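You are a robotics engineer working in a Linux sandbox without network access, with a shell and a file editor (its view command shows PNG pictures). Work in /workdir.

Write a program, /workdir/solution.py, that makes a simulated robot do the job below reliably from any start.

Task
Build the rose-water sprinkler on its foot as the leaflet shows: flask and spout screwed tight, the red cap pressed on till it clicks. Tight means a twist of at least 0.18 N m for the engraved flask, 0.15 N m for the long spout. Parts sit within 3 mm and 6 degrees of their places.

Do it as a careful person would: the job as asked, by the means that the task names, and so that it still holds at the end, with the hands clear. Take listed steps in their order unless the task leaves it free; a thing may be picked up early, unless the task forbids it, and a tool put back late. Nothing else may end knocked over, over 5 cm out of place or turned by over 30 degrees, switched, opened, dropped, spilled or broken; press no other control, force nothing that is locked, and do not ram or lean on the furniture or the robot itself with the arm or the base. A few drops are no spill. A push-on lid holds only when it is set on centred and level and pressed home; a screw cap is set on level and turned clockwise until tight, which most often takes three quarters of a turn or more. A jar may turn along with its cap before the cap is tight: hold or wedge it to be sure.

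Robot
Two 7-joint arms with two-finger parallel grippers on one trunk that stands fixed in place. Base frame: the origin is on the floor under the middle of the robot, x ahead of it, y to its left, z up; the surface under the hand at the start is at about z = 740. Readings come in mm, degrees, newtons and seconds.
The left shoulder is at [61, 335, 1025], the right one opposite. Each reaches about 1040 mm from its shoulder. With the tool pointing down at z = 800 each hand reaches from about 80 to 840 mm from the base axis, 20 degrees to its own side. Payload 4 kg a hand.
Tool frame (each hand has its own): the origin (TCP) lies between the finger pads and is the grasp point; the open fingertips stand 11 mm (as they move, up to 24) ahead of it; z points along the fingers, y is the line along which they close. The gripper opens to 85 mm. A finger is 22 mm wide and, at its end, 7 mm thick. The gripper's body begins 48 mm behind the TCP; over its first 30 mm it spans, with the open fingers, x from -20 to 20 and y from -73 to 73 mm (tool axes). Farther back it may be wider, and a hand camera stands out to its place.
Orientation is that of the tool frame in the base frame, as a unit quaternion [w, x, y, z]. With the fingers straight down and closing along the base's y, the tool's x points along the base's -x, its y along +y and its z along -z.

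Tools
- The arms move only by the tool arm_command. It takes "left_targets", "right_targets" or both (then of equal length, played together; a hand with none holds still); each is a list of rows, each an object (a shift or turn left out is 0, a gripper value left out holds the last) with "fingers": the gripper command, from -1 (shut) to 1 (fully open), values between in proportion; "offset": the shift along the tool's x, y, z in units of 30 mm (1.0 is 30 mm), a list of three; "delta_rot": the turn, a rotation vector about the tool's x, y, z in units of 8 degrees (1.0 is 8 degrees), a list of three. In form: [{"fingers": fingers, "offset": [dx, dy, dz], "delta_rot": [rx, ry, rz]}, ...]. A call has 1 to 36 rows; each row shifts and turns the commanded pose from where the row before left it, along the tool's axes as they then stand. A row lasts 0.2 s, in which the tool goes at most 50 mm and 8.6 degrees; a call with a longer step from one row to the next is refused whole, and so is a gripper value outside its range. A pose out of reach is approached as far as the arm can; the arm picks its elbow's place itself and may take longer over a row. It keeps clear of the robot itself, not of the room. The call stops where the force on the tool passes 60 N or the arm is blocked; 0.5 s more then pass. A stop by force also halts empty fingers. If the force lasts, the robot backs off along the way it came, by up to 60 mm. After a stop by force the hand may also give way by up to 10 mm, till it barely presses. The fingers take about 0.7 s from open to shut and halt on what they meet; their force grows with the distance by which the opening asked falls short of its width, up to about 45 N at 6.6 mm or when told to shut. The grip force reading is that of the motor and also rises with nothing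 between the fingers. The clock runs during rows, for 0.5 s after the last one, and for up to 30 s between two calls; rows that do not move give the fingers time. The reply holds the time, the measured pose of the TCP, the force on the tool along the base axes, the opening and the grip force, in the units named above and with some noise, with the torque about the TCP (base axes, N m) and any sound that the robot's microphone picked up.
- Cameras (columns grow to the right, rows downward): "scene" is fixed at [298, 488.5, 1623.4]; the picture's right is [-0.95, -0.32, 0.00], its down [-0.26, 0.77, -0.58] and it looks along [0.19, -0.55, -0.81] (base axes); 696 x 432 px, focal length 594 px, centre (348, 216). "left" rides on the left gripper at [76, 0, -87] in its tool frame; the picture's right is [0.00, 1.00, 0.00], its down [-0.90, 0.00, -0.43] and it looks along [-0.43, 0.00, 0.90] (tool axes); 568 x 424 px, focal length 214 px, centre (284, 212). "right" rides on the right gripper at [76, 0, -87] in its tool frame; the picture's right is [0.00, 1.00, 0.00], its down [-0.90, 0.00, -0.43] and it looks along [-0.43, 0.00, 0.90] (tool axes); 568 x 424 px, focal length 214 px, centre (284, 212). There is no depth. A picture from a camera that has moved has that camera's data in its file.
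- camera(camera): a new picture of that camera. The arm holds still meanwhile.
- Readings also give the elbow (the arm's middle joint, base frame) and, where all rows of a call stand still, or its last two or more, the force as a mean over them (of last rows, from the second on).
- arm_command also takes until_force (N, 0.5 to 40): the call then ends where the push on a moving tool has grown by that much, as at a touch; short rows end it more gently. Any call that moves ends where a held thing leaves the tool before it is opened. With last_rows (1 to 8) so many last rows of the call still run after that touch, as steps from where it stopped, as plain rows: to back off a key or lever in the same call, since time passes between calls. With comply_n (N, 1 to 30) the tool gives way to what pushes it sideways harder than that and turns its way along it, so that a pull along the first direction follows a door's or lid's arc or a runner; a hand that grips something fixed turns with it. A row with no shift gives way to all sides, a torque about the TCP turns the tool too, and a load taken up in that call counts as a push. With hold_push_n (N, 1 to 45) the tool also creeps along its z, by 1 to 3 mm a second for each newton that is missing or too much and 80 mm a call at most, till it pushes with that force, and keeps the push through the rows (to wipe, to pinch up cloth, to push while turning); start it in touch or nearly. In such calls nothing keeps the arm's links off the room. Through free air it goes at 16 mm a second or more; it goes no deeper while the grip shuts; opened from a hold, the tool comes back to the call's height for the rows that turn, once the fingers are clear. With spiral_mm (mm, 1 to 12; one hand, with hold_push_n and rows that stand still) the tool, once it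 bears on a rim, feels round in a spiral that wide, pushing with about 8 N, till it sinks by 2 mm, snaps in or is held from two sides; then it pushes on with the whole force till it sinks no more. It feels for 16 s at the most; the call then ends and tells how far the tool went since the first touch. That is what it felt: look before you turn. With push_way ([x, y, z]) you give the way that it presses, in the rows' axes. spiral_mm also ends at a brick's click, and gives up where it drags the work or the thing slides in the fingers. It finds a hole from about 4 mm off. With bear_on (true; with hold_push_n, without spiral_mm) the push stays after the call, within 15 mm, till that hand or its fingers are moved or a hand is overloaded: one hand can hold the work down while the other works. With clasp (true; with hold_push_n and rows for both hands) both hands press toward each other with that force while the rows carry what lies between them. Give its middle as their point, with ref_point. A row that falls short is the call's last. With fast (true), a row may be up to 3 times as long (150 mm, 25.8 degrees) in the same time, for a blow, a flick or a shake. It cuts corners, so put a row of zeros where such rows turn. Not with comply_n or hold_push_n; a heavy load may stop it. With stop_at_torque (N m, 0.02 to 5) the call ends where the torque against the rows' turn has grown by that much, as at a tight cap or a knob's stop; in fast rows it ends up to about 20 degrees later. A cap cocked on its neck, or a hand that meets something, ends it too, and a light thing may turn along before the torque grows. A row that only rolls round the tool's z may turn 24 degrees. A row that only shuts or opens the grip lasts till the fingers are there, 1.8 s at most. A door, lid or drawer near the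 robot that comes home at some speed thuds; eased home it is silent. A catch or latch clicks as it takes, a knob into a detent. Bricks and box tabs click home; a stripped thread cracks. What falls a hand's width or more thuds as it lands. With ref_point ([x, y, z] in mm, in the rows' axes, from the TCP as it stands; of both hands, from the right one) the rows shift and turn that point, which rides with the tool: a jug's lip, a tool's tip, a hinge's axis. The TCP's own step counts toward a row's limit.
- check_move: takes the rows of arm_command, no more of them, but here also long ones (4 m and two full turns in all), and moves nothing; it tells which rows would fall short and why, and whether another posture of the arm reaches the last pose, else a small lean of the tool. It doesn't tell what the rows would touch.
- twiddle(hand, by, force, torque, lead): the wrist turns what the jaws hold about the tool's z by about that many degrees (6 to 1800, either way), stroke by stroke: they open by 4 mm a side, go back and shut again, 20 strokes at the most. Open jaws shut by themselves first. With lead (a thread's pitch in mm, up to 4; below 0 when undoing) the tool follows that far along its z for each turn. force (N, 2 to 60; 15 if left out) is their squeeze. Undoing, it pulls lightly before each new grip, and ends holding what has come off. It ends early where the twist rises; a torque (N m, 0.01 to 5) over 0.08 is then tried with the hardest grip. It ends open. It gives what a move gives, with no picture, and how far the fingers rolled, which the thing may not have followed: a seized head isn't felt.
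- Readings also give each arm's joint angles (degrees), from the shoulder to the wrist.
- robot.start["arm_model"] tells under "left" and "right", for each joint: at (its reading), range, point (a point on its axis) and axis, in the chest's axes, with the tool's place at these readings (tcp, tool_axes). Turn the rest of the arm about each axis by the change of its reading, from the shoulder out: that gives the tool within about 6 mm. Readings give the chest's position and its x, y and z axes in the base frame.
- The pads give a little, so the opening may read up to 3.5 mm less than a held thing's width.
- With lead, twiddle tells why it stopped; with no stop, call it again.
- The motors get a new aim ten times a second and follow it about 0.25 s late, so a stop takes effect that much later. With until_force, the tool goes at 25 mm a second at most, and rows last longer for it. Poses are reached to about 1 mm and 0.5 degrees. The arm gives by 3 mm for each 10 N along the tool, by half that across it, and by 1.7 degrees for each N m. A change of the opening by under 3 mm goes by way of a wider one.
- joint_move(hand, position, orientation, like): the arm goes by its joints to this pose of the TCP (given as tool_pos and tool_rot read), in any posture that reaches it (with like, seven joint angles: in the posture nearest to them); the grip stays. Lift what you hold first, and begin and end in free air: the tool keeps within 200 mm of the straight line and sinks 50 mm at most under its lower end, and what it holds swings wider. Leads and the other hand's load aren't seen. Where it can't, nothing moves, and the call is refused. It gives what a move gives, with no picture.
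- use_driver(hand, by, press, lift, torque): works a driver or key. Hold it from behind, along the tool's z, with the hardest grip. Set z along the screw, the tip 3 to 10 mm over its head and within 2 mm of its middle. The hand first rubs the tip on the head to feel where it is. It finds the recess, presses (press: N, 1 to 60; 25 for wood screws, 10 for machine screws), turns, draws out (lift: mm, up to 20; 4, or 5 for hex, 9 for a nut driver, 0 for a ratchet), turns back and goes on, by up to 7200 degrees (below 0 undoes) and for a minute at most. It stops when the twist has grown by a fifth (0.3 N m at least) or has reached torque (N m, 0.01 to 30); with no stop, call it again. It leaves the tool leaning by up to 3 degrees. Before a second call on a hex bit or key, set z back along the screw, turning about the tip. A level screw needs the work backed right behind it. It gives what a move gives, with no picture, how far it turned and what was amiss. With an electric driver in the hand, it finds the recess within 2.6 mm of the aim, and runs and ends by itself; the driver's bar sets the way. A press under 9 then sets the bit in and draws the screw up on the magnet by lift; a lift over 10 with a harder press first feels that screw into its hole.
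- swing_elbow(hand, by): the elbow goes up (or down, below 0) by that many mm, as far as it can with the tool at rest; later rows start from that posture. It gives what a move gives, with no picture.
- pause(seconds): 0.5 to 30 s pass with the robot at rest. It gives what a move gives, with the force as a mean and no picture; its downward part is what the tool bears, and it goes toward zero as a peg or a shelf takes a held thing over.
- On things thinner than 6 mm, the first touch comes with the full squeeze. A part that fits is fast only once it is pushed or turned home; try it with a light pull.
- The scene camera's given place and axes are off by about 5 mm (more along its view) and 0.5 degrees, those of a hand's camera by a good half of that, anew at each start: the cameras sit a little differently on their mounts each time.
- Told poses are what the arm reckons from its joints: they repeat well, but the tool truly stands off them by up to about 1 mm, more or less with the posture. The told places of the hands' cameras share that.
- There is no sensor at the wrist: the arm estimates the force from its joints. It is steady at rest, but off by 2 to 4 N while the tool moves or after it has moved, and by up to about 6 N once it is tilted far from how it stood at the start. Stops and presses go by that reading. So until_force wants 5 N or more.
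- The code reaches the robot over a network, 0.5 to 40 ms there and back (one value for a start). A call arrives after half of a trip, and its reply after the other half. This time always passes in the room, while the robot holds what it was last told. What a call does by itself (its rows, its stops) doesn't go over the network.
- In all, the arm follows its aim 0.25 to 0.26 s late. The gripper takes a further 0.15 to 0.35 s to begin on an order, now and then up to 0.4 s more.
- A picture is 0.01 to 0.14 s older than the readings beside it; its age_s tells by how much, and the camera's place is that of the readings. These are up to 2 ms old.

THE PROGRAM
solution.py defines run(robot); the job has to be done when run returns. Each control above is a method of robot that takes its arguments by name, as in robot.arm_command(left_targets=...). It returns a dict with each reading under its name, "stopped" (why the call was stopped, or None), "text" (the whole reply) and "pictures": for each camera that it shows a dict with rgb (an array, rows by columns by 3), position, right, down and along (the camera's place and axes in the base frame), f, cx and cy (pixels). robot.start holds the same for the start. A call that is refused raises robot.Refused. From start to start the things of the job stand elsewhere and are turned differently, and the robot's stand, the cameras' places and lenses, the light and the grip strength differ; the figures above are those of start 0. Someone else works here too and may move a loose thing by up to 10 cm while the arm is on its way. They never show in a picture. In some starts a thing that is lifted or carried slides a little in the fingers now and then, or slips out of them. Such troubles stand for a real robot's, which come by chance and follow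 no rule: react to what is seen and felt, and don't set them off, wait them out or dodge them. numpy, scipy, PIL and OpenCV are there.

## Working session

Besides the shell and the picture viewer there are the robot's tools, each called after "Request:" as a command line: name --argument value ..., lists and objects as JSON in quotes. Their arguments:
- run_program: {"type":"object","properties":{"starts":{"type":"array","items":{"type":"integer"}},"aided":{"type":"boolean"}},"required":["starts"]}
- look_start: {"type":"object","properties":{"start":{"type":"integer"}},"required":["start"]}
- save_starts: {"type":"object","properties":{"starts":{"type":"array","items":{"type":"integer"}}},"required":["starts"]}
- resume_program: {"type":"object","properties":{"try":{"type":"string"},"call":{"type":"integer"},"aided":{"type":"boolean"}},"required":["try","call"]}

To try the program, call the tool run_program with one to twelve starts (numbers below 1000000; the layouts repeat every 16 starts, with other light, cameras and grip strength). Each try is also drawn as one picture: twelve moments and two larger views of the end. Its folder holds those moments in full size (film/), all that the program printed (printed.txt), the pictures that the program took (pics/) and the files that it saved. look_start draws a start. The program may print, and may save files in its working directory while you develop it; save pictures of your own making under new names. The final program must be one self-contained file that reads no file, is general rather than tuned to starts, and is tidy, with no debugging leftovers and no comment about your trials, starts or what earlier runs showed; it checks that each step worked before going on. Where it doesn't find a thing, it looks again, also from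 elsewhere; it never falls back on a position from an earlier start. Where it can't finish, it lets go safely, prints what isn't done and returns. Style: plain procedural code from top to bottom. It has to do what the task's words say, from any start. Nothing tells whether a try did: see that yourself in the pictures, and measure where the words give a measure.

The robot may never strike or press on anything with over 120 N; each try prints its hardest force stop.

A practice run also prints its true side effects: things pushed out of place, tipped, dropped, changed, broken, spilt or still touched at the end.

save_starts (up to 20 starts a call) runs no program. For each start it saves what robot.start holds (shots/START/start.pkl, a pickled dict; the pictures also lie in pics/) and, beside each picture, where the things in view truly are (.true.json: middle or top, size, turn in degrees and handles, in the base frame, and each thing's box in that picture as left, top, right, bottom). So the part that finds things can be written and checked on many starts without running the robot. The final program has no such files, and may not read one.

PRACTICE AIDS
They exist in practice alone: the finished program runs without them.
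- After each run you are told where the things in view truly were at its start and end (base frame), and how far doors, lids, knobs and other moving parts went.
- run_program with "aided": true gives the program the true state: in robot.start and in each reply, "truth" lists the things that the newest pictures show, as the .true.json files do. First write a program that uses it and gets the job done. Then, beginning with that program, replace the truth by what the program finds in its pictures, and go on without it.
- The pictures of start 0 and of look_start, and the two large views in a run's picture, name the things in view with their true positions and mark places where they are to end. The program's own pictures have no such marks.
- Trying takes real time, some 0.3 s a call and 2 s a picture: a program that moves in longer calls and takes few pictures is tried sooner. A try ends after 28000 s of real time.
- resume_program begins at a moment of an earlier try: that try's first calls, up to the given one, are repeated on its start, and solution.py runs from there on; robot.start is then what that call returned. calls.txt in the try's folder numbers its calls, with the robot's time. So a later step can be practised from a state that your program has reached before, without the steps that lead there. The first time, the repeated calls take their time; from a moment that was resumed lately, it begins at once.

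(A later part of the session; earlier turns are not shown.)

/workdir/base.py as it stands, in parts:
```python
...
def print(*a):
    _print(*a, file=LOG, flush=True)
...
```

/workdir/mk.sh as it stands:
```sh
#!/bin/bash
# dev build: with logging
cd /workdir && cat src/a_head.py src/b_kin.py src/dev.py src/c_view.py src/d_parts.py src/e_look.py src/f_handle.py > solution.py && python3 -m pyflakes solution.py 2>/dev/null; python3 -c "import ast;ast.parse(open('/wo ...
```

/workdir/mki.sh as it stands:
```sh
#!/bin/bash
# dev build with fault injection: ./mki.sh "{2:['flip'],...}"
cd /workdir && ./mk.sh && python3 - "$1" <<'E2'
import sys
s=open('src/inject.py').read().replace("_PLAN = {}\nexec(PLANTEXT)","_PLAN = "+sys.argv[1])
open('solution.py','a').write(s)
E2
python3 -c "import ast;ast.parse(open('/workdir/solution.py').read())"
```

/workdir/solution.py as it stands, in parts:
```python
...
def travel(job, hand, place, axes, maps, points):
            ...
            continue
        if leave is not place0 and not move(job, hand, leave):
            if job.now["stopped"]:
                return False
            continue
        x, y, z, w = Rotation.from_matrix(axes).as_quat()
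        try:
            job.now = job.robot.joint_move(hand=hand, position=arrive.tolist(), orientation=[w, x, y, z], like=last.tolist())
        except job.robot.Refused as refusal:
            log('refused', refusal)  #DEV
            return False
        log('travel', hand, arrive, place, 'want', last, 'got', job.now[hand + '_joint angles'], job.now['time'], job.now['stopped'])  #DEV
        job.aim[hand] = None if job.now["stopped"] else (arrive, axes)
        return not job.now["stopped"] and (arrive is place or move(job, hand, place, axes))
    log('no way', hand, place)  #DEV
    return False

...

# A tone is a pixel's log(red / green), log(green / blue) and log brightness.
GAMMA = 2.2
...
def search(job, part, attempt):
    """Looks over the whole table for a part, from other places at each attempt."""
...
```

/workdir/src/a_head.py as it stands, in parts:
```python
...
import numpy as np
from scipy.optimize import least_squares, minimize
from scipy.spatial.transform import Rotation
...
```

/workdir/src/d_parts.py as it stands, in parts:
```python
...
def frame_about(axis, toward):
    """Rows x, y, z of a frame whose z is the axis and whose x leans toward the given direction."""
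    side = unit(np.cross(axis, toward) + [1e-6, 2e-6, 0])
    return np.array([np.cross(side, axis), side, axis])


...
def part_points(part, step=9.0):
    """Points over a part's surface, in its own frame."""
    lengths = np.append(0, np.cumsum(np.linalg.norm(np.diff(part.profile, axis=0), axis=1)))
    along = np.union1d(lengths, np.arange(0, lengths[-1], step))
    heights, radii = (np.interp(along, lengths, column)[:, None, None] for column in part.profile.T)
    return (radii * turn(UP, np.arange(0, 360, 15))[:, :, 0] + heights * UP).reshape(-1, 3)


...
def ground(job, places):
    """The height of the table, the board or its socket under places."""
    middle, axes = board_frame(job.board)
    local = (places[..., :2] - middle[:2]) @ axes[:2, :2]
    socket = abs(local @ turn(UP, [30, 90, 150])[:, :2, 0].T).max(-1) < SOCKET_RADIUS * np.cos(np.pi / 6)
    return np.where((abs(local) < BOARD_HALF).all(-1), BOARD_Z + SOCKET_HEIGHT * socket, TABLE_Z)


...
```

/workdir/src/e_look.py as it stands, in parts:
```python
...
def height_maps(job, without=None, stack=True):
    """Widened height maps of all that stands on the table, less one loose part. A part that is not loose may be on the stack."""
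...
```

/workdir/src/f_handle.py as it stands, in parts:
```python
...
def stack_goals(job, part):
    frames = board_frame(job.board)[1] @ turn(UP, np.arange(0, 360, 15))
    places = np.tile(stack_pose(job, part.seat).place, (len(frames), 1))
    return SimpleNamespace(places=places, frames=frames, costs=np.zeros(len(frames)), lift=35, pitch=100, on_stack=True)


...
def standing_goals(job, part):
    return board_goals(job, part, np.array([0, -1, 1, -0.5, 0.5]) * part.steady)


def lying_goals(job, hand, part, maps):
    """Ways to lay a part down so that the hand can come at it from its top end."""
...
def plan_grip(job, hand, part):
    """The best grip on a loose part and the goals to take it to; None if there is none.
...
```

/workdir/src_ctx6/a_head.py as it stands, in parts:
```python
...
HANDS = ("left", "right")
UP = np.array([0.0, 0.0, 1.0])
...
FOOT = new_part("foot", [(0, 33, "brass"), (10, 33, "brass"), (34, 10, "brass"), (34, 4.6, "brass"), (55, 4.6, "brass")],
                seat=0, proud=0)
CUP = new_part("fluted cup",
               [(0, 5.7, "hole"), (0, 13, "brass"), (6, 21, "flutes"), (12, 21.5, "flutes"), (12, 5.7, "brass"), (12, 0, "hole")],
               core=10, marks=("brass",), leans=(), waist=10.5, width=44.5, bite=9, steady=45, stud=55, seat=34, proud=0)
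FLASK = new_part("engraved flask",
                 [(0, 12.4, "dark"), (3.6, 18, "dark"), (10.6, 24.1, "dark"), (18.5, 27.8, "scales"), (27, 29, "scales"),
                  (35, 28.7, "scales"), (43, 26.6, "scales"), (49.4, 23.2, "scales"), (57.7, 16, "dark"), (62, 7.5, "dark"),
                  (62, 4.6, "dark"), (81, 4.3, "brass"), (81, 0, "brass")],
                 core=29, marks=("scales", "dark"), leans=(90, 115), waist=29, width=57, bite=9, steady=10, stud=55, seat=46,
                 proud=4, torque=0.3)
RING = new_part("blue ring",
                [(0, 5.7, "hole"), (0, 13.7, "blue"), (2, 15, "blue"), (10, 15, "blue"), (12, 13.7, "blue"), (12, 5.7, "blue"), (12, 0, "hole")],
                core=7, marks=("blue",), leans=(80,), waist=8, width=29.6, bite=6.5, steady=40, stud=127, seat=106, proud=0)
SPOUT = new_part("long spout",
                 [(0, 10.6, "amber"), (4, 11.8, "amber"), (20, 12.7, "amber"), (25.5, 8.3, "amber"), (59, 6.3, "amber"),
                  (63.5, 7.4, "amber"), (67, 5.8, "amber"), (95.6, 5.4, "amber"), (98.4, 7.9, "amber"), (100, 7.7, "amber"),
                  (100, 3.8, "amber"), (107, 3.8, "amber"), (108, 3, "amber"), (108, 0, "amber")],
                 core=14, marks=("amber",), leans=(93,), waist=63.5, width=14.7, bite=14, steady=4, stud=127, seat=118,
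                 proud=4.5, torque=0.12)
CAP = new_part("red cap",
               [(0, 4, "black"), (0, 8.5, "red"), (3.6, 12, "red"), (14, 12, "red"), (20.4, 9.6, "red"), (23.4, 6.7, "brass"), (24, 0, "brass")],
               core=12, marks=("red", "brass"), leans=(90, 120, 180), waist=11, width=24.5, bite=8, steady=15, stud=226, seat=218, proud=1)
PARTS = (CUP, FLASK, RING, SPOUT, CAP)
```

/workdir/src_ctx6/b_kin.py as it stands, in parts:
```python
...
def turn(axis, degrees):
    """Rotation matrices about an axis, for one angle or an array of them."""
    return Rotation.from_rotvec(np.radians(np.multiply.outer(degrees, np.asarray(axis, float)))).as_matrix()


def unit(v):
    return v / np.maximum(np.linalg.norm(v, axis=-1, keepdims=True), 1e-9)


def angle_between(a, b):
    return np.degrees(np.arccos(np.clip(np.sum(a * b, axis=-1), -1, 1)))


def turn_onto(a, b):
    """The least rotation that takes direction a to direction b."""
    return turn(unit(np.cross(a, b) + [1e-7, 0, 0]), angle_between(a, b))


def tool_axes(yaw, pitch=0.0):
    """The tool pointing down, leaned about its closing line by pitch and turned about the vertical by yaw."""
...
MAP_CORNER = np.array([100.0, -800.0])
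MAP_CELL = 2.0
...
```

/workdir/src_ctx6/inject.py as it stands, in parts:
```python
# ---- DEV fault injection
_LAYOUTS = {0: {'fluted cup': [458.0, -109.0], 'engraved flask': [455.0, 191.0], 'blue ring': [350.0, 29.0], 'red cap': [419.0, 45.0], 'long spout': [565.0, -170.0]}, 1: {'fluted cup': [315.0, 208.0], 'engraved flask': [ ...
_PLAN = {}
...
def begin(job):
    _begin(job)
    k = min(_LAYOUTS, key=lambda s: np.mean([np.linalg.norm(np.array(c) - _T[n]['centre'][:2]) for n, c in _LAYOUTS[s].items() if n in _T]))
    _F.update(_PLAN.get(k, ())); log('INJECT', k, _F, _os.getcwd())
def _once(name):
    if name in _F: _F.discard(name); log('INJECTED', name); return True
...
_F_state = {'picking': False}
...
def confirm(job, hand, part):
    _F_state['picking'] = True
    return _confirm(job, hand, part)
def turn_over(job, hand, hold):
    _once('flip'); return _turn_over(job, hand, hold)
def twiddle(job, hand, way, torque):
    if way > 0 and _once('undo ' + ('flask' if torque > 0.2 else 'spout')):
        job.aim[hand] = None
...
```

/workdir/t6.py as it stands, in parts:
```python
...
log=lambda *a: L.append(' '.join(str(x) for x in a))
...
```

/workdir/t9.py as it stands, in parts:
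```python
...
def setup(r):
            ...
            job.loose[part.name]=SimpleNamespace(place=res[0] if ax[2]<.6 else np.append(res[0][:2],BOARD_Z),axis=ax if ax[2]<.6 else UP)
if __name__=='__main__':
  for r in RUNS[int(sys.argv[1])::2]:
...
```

```bash
cd /workdir; export OMP_NUM_THREADS=1; sed -n 40,80p t9.py
cat > t36.py <<'E'
exec(open('t9.py').read().split("if __name__")[0])
rng=np.random.default_rng(int(sys.argv[1])+10)
def clearof(job,part,pose):
    m=height_maps(job,without=part)[0]; pts=pose.place+part_points(part,4)@frame_about(pose.axis,UP+[1e-3,0,0])
    c=np.rint((pts[:,:2]-MAP_CORNER)/MAP_CELL).astype(int); return (pts[:,2]>=m[c[:,0],c[:,1]]-.6).all()
for r in RUNS[int(sys.argv[1])::4][:4]:
    job=setup(r); print(r); L=dict(job.loose)
    for part,lean,what in ((FLASK,101,'spout'),(FLASK,101,'foot'),(FLASK,95,'edge'),(CAP,90,'edge'),(CAP,120,'foot'),(SPOUT,93,'edge'),(SPOUT,93,'foot'),(RING,0,'foot'),(CUP,0,'foot')):
        k=[p.name for p in PARTS].index(part.name); job.stack=[FOOT,*PARTS[:k+1]]; job.loose={p.name:L[p.name] for p in PARTS[k:]}
        for n in range(300):
            a=turn(UP,rng.uniform(0,360))[:2,0]
            xy={'spout':L[SPOUT.name].place[:2]+a*rng.uniform(38,46),'foot':job.board[:2]+a*(46+part.radius+rng.uniform(0,6)),
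                'edge':job.board[:2]+[rng.choice([-1,1])*(120+part.radius*rng.uniform(.85,1.2)),rng.uniform(-200,200)]}[what]
            core=np.append(xy,0)
            ax=turn(UP,rng.uniform(0,360) if what!='edge' else rng.choice([90,270])+rng.normal()*15)@turn([0,1,0],lean)@UP
            pts=(part_points(part,2)-part.core*UP)@frame_about(ax,UP+[1e-3,0,0])
            core[2]=ground(job,core)-pts[:,2].min()
            pose=SimpleNamespace(place=core-part.core*ax,axis=ax); job.loose[part.name]=pose
            if clearof(job,part,pose): break
        else: print('  none',part.name,what); continue
        t=time.time(); res=[]
        for hand in (HANDS[int(core[1]<0)],HANDS[int(core[1]>=0)]):
            st_=[]; log=lambda *a:st_.append(a) if a[0]=='plan' else None
            plan=plan_grip(job,hand,part); res.append('%s s%d'%(bool(plan),st_[-1][4]))
            if plan: break
        print('  ',part.name,what,(core-np.append(job.board[:2],0)).round(),ax.round(1),res,'%.1fs'%(time.time()-t),flush=True)
E
(python3 t36.py 0 > o0.txt 2>&1 &); python3 t36.py 1 > o1.txt 2>&1; sleep 20; cat o0.txt o1.txt
```

```text
    pose=job.loose[part.name]; R=job.robot; R.width=part.width
    work_with(job,hand); go_empty(job,hand,core_of(part,pose)+150*UP,tool_axes(0))
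    plan=plan_grip(job,hand,part)
    if plan is None: print('  ',part.name,hand,'NO PLAN',pose.place,angle_between(pose.axis,UP)); return None
    g,goals=plan
    if not travel(job,hand,g.place+approach_height(part,pose)*UP,g.axes,height_maps(job),hand_points(part.width+16)): print('   NO WAY to grip'); return None
    move(job,hand,g.place,g.axes,step=5); set_fingers(job,hand,0); rise(job,hand,25); R.jump=R.top=R.jm=0
    return plan
def tell(job,hand,part):
    t=time.time(); pose=job.loose[part.name]; plan=grab(job,hand,part); R=job.robot
    if plan is None: return None
    g,goals=plan; t1=time.time()
    ok=carry(job,hand,part,g.hold,goals); e=held_pose(job,hand,g.hold)
    w=g.hold.place+part.waist*g.hold.frame[:,2]
    print('   %-14s %-5s tilt %3.0f pitch %2.0f bite %.1f aside %2.0f cost %.1f | %s %s lean %3.0f pitch %2.0f at %s top %.0f jump %.0f jm %d  %.1fs %.1fs'%(part.name,hand,angle_between(pose.axis,UP),angle_between(g.axes[:,2],-UP),tip_reach(part.width)-w[2],w[0],g.cost,'ok' if ok else 'FAIL','stack' if goals.on_stack else 'board',angle_between(e.axis,UP),angle_between(tool_pose(job,hand)[1][:,2],-UP),e.place.round(),R.top,R.jump,R.jm,t1-t,time.time()-t1),flush=True)
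    rise(job,hand,60)
    return e.place-goals.lift*UP,e.axis,goals.on_stack
def fit(job,part):
        for k in range(3):
            pose=job.loose[part.name]; hand=HANDS[int(pose.place[1]<0)]
            res=tell(job,hand,part) or tell(job,other_hand(hand),part)
            if res is None or res[2]: break
            ax=res[1]
            job.loose[part.name]=SimpleNamespace(place=res[0] if ax[2]<.6 else np.append(res[0][:2],BOARD_Z),axis=ax if ax[2]<.6 else UP)
if __name__=='__main__':
  for r in RUNS[int(sys.argv[1])::2]:
    job=setup(r); print(r)
    for part in PARTS:
        job.stack.append(part); fit(job,part)
        del job.loose[part.name]
runs/012_start16
   engraved flask spout [  72. -183.  781.] [-0.9 -0.4 -0.2] ['True s2'] 7.4s
   engraved flask foot [  2. -81. 781.] [ 0.8 -0.5 -0.2] ['True s0'] 2.8s
   engraved flask edge [-154.    7.  769.] [-0.1 -1.  -0.1] ['True s0'] 3.7s
   red cap edge [134. 181. 752.] [-0.4  0.9  0. ] ['True s2'] 6.6s
   red cap foot [-57.  27. 765.] [-0.1 -0.9 -0.5] ['False s2', 'False s2'] 12.9s
   long spout edge [135. 113. 753.] [-0.   1.  -0.1] ['False s2', 'False s2'] 9.7s
   long spout foot [ 62.  18. 765.] [ 0.3 -1.  -0.1] ['True s0'] 2.4s
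   blue ring foot [ 58.  31. 759.] [0. 0. 1.] ['True s0'] 0.8s
   fluted cup foot [  5. -71. 762.] [0. 0. 1.] ['True s0'] 0.7s
runs/012_start20
   engraved flask spout [  61. -194.  781.] [-0.7  0.6 -0.2] ['True s0'] 3.2s
   engraved flask foot [ 74. -11. 781.] [-0.7 -0.6 -0.2] ['True s0'] 3.3s
   engraved flask edge [ 150. -100.  769.] [ 0.1 -1.  -0.1] ['True s0'] 3.9s
   red cap edge [134. -60. 752.] [-0.4  0.9  0. ] ['False s2', 'False s2'] 12.4s
   red cap foot [ 60. -15. 765.] [-0.7 -0.5 -0.5] ['False s2', 'False s2'] 14.6s
   long spout edge [134. 193. 753.] [ 0.1  1.  -0.1] ['False s2', 'False s2'] 8.8s
   long spout foot [ 63.  11. 765.] [-0.2 -1.  -0.1] ['False s2', 'False s2'] 8.8s
   blue ring foot [ 54.  30. 759.] [0. 0. 1.] ['True s0'] 0.8s
   fluted cup foot [-56. -47. 762.] [0. 0. 1.] ['True s0'] 0.8s
runs/011_start24
   engraved flask spout [  10. -132.  781.] [ 0.8  0.5 -0.2] ['True s1'] 4.3s
   engraved flask foot [-74.  26. 781.] [ 0.9 -0.4 -0.2] ['True s0'] 3.4s
   engraved flask edge [154. -45. 769.] [-0.2 -1.  -0.1] ['True s0'] 3.3s
   red cap edge [133.  36. 752.] [-0.2 -1.   0. ] ['True s2'] 6.1s
   red cap foot [-61. -11. 765.] [ 0.2 -0.8 -0.5] ['False s2', 'False s2'] 12.2s
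   long spout edge [-135.  -54.  753.] [-0.2 -1.  -0.1] ['False s2', 'False s2'] 8.7s
   long spout foot [ 46.  43. 765.] [-0.7  0.7 -0.1] ['True s0'] 2.5s
   blue ring foot [-12.  62. 759.] [0. 0. 1.] ['False s0', 'False s0'] 1.5s
   fluted cup foot [-67. -22. 762.] [0. 0. 1.] ['True s0'] 0.8s
runs/012_start30
   engraved flask spout [  56. -105.  781.] [ 0.9  0.4 -0.2] ['True s0'] 2.5s
   engraved flask foot [-77. -17. 781.] [-0.8  0.5 -0.2] ['True s0'] 2.9s
   engraved flask edge [148.  52. 769.] [ 0.2 -1.  -0.1] ['True s0'] 2.6s
   red cap edge [134.  60. 752.] [-0.1  1.   0. ] ['False s2', 'False s2'] 13.0s
   red cap foot [ 57. -25. 765.] [-0.9  0.1 -0.5] ['True s1'] 4.1s
   long spout edge [135.   1. 753.] [ 0.   1.  -0.1] ['False s2', 'False s2'] 9.7s
   long spout foot [-12. -63. 765.] [ 0.9 -0.3 -0.1] ['True s0'] 2.4s
   blue ring foot [ 41. -52. 759.] [0. 0. 1.] ['True s0'] 1.0s
   fluted cup foot [ 53. -49. 762.] [0. 0. 1.] ['True s0'] 0.9s
runs/012_start17
   engraved flask spout [  54. -106.  781.] [ 0.9  0.5 -0.2] ['True s0'] 2.7s
   engraved flask foot [ 60. -46. 781.] [ 0.8 -0.6 -0.2] ['True s0'] 3.0s
   engraved flask edge [-149.  162.  769.] [ 0.2  1.  -0.1] ['True s0'] 4.3s
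   red cap edge [ 134. -100.  752.] [0. 1. 0.] ['True s2'] 7.8s
   red cap foot [-46.  38. 765.] [-0.6 -0.6 -0.5] ['True s2'] 6.9s
   long spout edge [ 135. -182.  753.] [ 0.1 -1.  -0.1] ['False s2', 'False s2'] 10.1s
   long spout foot [ -2.  63. 765.] [ 1.  -0.2 -0.1] ['True s0'] 2.0s
   blue ring foot [ 55.  30. 759.] [0. 0. 1.] ['True s0'] 1.0s
   fluted cup foot [ 14.  71. 762.] [0. 0. 1.] ['True s0'] 1.1s
runs/012_start21
   engraved flask spout [  14. -175.  781.] [-0.4  0.9 -0.2] ['True s2'] 7.2s
   engraved flask foot [-28. -73. 781.] [-1.   0.1 -0.2] ['True s0'] 3.0s
   engraved flask edge [146.  38. 769.] [-0.   1.  -0.1] ['True s0'] 3.7s
   red cap edge [ 134. -125.  752.] [-0. -1.  0.] ['True s2'] 6.8s
   red cap foot [ 47. -39. 765.] [ 0.8 -0.2 -0.5] ['True s1'] 4.1s
   long spout edge [134. 176. 753.] [ 0.  -1.  -0.1] ['False s2', 'False s2'] 8.8s
   long spout foot [-59. -26. 765.] [-0.3 -0.9 -0.1] ['True s0'] 2.1s
   blue ring foot [-63. -15. 759.] [0. 0. 1.] ['True s0'] 0.8s
   fluted cup foot [-51.  52. 762.] [0. 0. 1.] ['True s0'] 0.8s
runs/012_start27
   engraved flask spout [  45. -105.  781.] [-0.9  0.3 -0.2] ['True s0'] 3.2s
   engraved flask foot [-47.  65. 781.] [ 0.4 -0.9 -0.2] ['True s0'] 3.2s
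   engraved flask edge [151. -26. 769.] [-0.1  1.  -0.1] ['False s2', 'False s2'] 13.3s
   red cap edge [ 134. -164.  752.] [-0.1  1.   0. ] ['True s2'] 7.2s
   red cap foot [-44. -38. 765.] [ 0.6 -0.7 -0.5] ['False s2', 'False s2'] 11.7s
   long spout edge [-135. -183.  753.] [-0.1 -1.  -0.1] ['False s2', 'False s2'] 8.3s
   long spout foot [-53.  35. 765.] [-0.8  0.6 -0.1] ['True s0'] 2.3s
   blue ring foot [ 47.  43. 759.] [0. 0. 1.] ['True s0'] 0.8s
   fluted cup foot [  1.  73. 762.] [0. 0. 1.] ['True s0'] 0.8s
runs/012_start31
   engraved flask spout [  76. -114.  781.] [ 0.2  1.  -0.2] ['True s0'] 2.7s
   engraved flask foot [ 71. -25. 781.] [ 1.  -0.2 -0.2] ['True s1'] 5.2s
   engraved flask edge [154. 122. 769.] [-0.1  1.  -0.1] ['True s0'] 3.5s
   red cap edge [-133.  153.  752.] [-0.1  1.   0. ] ['True s2'] 7.2s
   red cap foot [ 59.  12. 765.] [-0.8  0.4 -0.5] ['False s2', 'False s2'] 12.0s
   long spout edge [134. 108. 753.] [ 0.   1.  -0.1] ['False s2', 'False s2'] 9.4s
   long spout foot [-54.  30. 765.] [-0.6 -0.8 -0.1] ['True s0'] 2.3s
   blue ring foot [ 65. -11. 759.] [0. 0. 1.] ['True s0'] 0.8s
   fluted cup foot [  5.  68. 762.] [0. 0. 1.] ['True s0'] 0.9s
```

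```bash
cd /workdir; export OMP_NUM_THREADS=1
cat > sub.py <<'E'
def sub(f,a,b):
    f={'a':'a_head','b':'b_kin','c':'c_view','d':'d_parts','e':'e_look','f':'f_handle'}.get(f,f); f='/workdir/src/%s.py'%f
    s=open(f).read(); assert s.count(a)==1,(f,a,s.count(a)); open(f,'w').write(s.replace(a,b))
E
python3 - <<'E'
from sub import sub
sub('f','''def lying_goals(job, hand, part, maps):
    """Ways to lay a part down so that the hand can come at it from its top end."""
    lean = 115 if part is FLASK else 90
''','''def lying_goals(job, hand, part, lean, maps):
    """Ways to lay a part down at that lean so that the hand can come at it from its top end."""
''')
sub('f','''        goals = (lying_goals(job, hand, part, maps) if stage else
                 stack_goals(job, part) if upright or part is SPOUT else standing_goals(job, part))
''','''        if stage == 0:
            goals = stack_goals(job, part) if upright or part is SPOUT else standing_goals(job, part)
        else:
            lean = angle_between(pose.axis, UP) if stage == 2 else 115 if part is FLASK else 90
            goals = lying_goals(job, hand, part, lean, maps)
''')
E
sed -i "s/for part,lean,what in (.*):$/for part,lean,what in ((FLASK,95,'edge'),(CAP,90,'edge'),(CAP,120,'foot'),(CAP,90,'foot'),(CAP,180,'foot'),(CAP,0,'foot'),(RING,0,'foot')):/" t36.py
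(python3 t36.py 0 > o0.txt 2>&1 &); python3 t36.py 1 > o1.txt 2>&1; sleep 20; cat o0.txt o1.txt | grep -v "True s[01]"
```

```text
runs/012_start16
   red cap edge [134. 137. 752.] [-0.1 -1.   0. ] ['True s2'] 6.3s
   red cap foot [-37. -50. 764.] [-0.6  0.8  0. ] ['True s2'] 6.8s
runs/012_start20
   red cap edge [-134.  -62.  752.] [ 0. -1.  0.] ['True s2'] 6.9s
   red cap foot [ 46. -41. 765.] [-0.2 -0.8 -0.5] ['True s2'] 6.5s
   red cap foot [ -1. -60. 764.] [-0.6 -0.8  0. ] ['True s2'] 6.7s
runs/011_start24
   red cap edge [133. 122. 752.] [0. 1. 0.] ['True s2'] 6.8s
   red cap foot [ 61. -19. 765.] [-0.7 -0.5 -0.5] ['True s2'] 6.8s
runs/012_start30
   red cap edge [-134.   25.  752.] [-0.  1.  0.] ['True s2'] 6.5s
   red cap foot [-58. -15. 764.] [ 0.5 -0.9  0. ] ['False s2', 'False s2'] 13.3s
runs/012_start17
   red cap edge [-134.  176.  752.] [0.3 0.9 0. ] ['False s2', 'False s2'] 12.2s
   red cap foot [-57.  24. 765.] [ 0.   0.9 -0.5] ['True s2'] 6.4s
runs/012_start21
   red cap edge [ 134. -182.  752.] [ 0.1 -1.   0. ] ['True s2'] 7.2s
   red cap foot [ -2.  63. 765.] [ 0.9 -0.2 -0.5] ['True s2'] 6.3s
runs/012_start27
   engraved flask edge [154. 148. 769.] [-0.2 -1.  -0.1] ['False s2', 'False s2'] 14.6s
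   red cap edge [134. -34. 752.] [-0.1 -1.   0. ] ['True s2'] 7.4s
   red cap foot [-45.  40. 765.] [-0.6 -0.6 -0.5] ['False s2', 'False s2'] 12.7s
   red cap foot [ -2. -63. 764.] [1.  0.1 0. ] ['False s2', 'False s2'] 12.9s
runs/012_start31
   red cap edge [-133.  174.  752.] [0.1 1.  0. ] ['True s2'] 7.2s
```

```bash
cd /workdir; export OMP_NUM_THREADS=1
cat > mkf.sh <<'E'
#!/bin/bash
# final build: no logging
cd /workdir && python3 - <<'E2'
import re,ast
s=''.join(open('src/%s.py'%f).read() for f in 'a_head b_kin c_view d_parts e_look f_handle'.split())
s=''.join(l for l in s.splitlines(True) if not l.rstrip().endswith('#DEV'))
s=s.replace(' as refusal:',':')
s=re.sub(r'\n{4,}','\n\n\n',s).rstrip()+'\n'
t=ast.parse(s)
assert not re.search(r'\blog\(',s.replace('np.log(','').replace("log(red","").replace("log(green",""))
open('solution.py','w').write(s)
names={n.id for n in ast.walk(t) if isinstance(n,ast.Name) and isinstance(n.ctx,ast.Load)}
stored={n.id for n in ast.walk(t) if isinstance(n,ast.Name) and isinstance(n.ctx,ast.Store)}|{n.name for n in ast.walk(t) if isinstance(n,ast.FunctionDef)}|{n.arg for n in ast.walk(t) if isinstance(n,ast.arg)}
import builtins
print('unused',stored-names,'undefined',names-stored-set(dir(builtins)))
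print(len(s.splitlines()),'lines; longest',max(map(len,s.splitlines())))
E2
E
chmod +x mkf.sh; ./mkf.sh; cat t6.py | head -30
```

```text
unused {'_', 'turn_onto', 'run'} undefined {'Rotation', 'np', 'SimpleNamespace', 'cv2', 'least_squares', 'product'}
1384 lines; longest 145
exec(open('V.py').read())
import time
L=[]
log=lambda *a: L.append(' '.join(str(x) for x in a))
for r in RUNS[int(sys.argv[1])::2]:
    job,V=calibrated(r); job.board=job.boards['right']; s=r[-2:]
    for part in PARTS:
        close=[v for v in V if v.d['tag']==part.name][:2]
        for kind,vs in (('S',V[2:8]),('C',close)):
            t=[tr(v.d,part.name) for v in vs]; t=[x for x in t if x]
            L.clear(); t0=time.time(); p=locate(job,part,vs); dt=time.time()-t0
            if not t: s+=f" {kind}?"+('none' if p is None else '%.2f'%p.merit); continue
            moved=abs(np.array(t[0]['centre'])-t[-1]['centre']).max()>2; t=t[-1]
            if p is None: s+=f" {kind} NONE"; bad=True
            else:
                e=np.linalg.norm((p.place+p.axis*part.height/2-t['centre'])[:2]); a=angle_between(p.axis,UP)-t['tilt']
                s+=f" {part.name.split()[1][:3] if kind=='S' else ''} {e:.0f}/{a:.0f}/{p.merit:.2f}"; bad=e>6 or abs(a)>8
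            if bad: print('BAD',r[-2:],kind,part.name,t['centre'],t['tilt'],'moved' if moved else '','%.1fs'%dt,'\n'+'\n'.join(L))
        s+=' |'
    print(s,flush=True)
```

```bash
cd /workdir; python3 - <<'E'
from sub import sub
sub('b','''def turn_onto(a, b):
    """The least rotation that takes direction a to direction b."""
    return turn(unit(np.cross(a, b) + [1e-7, 0, 0]), angle_between(a, b))


''','')
sub('a','least_squares, minimize','least_squares')
s=open('src/inject.py').read()
i=s.index('_LAYOUTS = '); j=s.index('\n',i)
s=s[:i]+s[j+1:]
i=s.index('    k = min(_LAYOUTS'); j=s.index('\n',i)
s=s[:i]+"    k = int(_os.getcwd().split('start')[-1])"+s[j:]
s=s.replace('''    _F_state['picking'] = True
''','''    _F_state['picking'] = True
    if job.now['time'] > 1500: raise TimeoutError
    if part is FLASK and _once('tumbler'):
        job.loose[part.name] = SimpleNamespace(place=np.append(job.board[:2] + [60, -362], 740), axis=UP, merit=0.3); job.decoy = True
        return False
''')
s+='''
_run, _plan_grip = run, plan_grip
def plan_grip(job, hand, part):
    if getattr(job, 'decoy', 0) and part is FLASK and job.loose[part.name].place[1] < job.board[1] - 330:
        log('DECOY ACCEPTED'); del job.loose[part.name]; return None
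    return _plan_grip(job, hand, part)
def run(robot):
    try: _run(robot)
    except TimeoutError: print('gave up')
'''
open('src/inject.py','w').write(s)
E
./mki.sh "{80:['flip'],81:['early spout','tumbler'],82:['late cup'],83:['late flask'],84:['late ring'],85:['late cap'],86:['mid ring','mid cap'],87:['mid flask'],89:['late spout','tumbler'],90:['mid cup','mid spout'],93:['early flask','early cap']}"
```

```text
1454 solution.py
```

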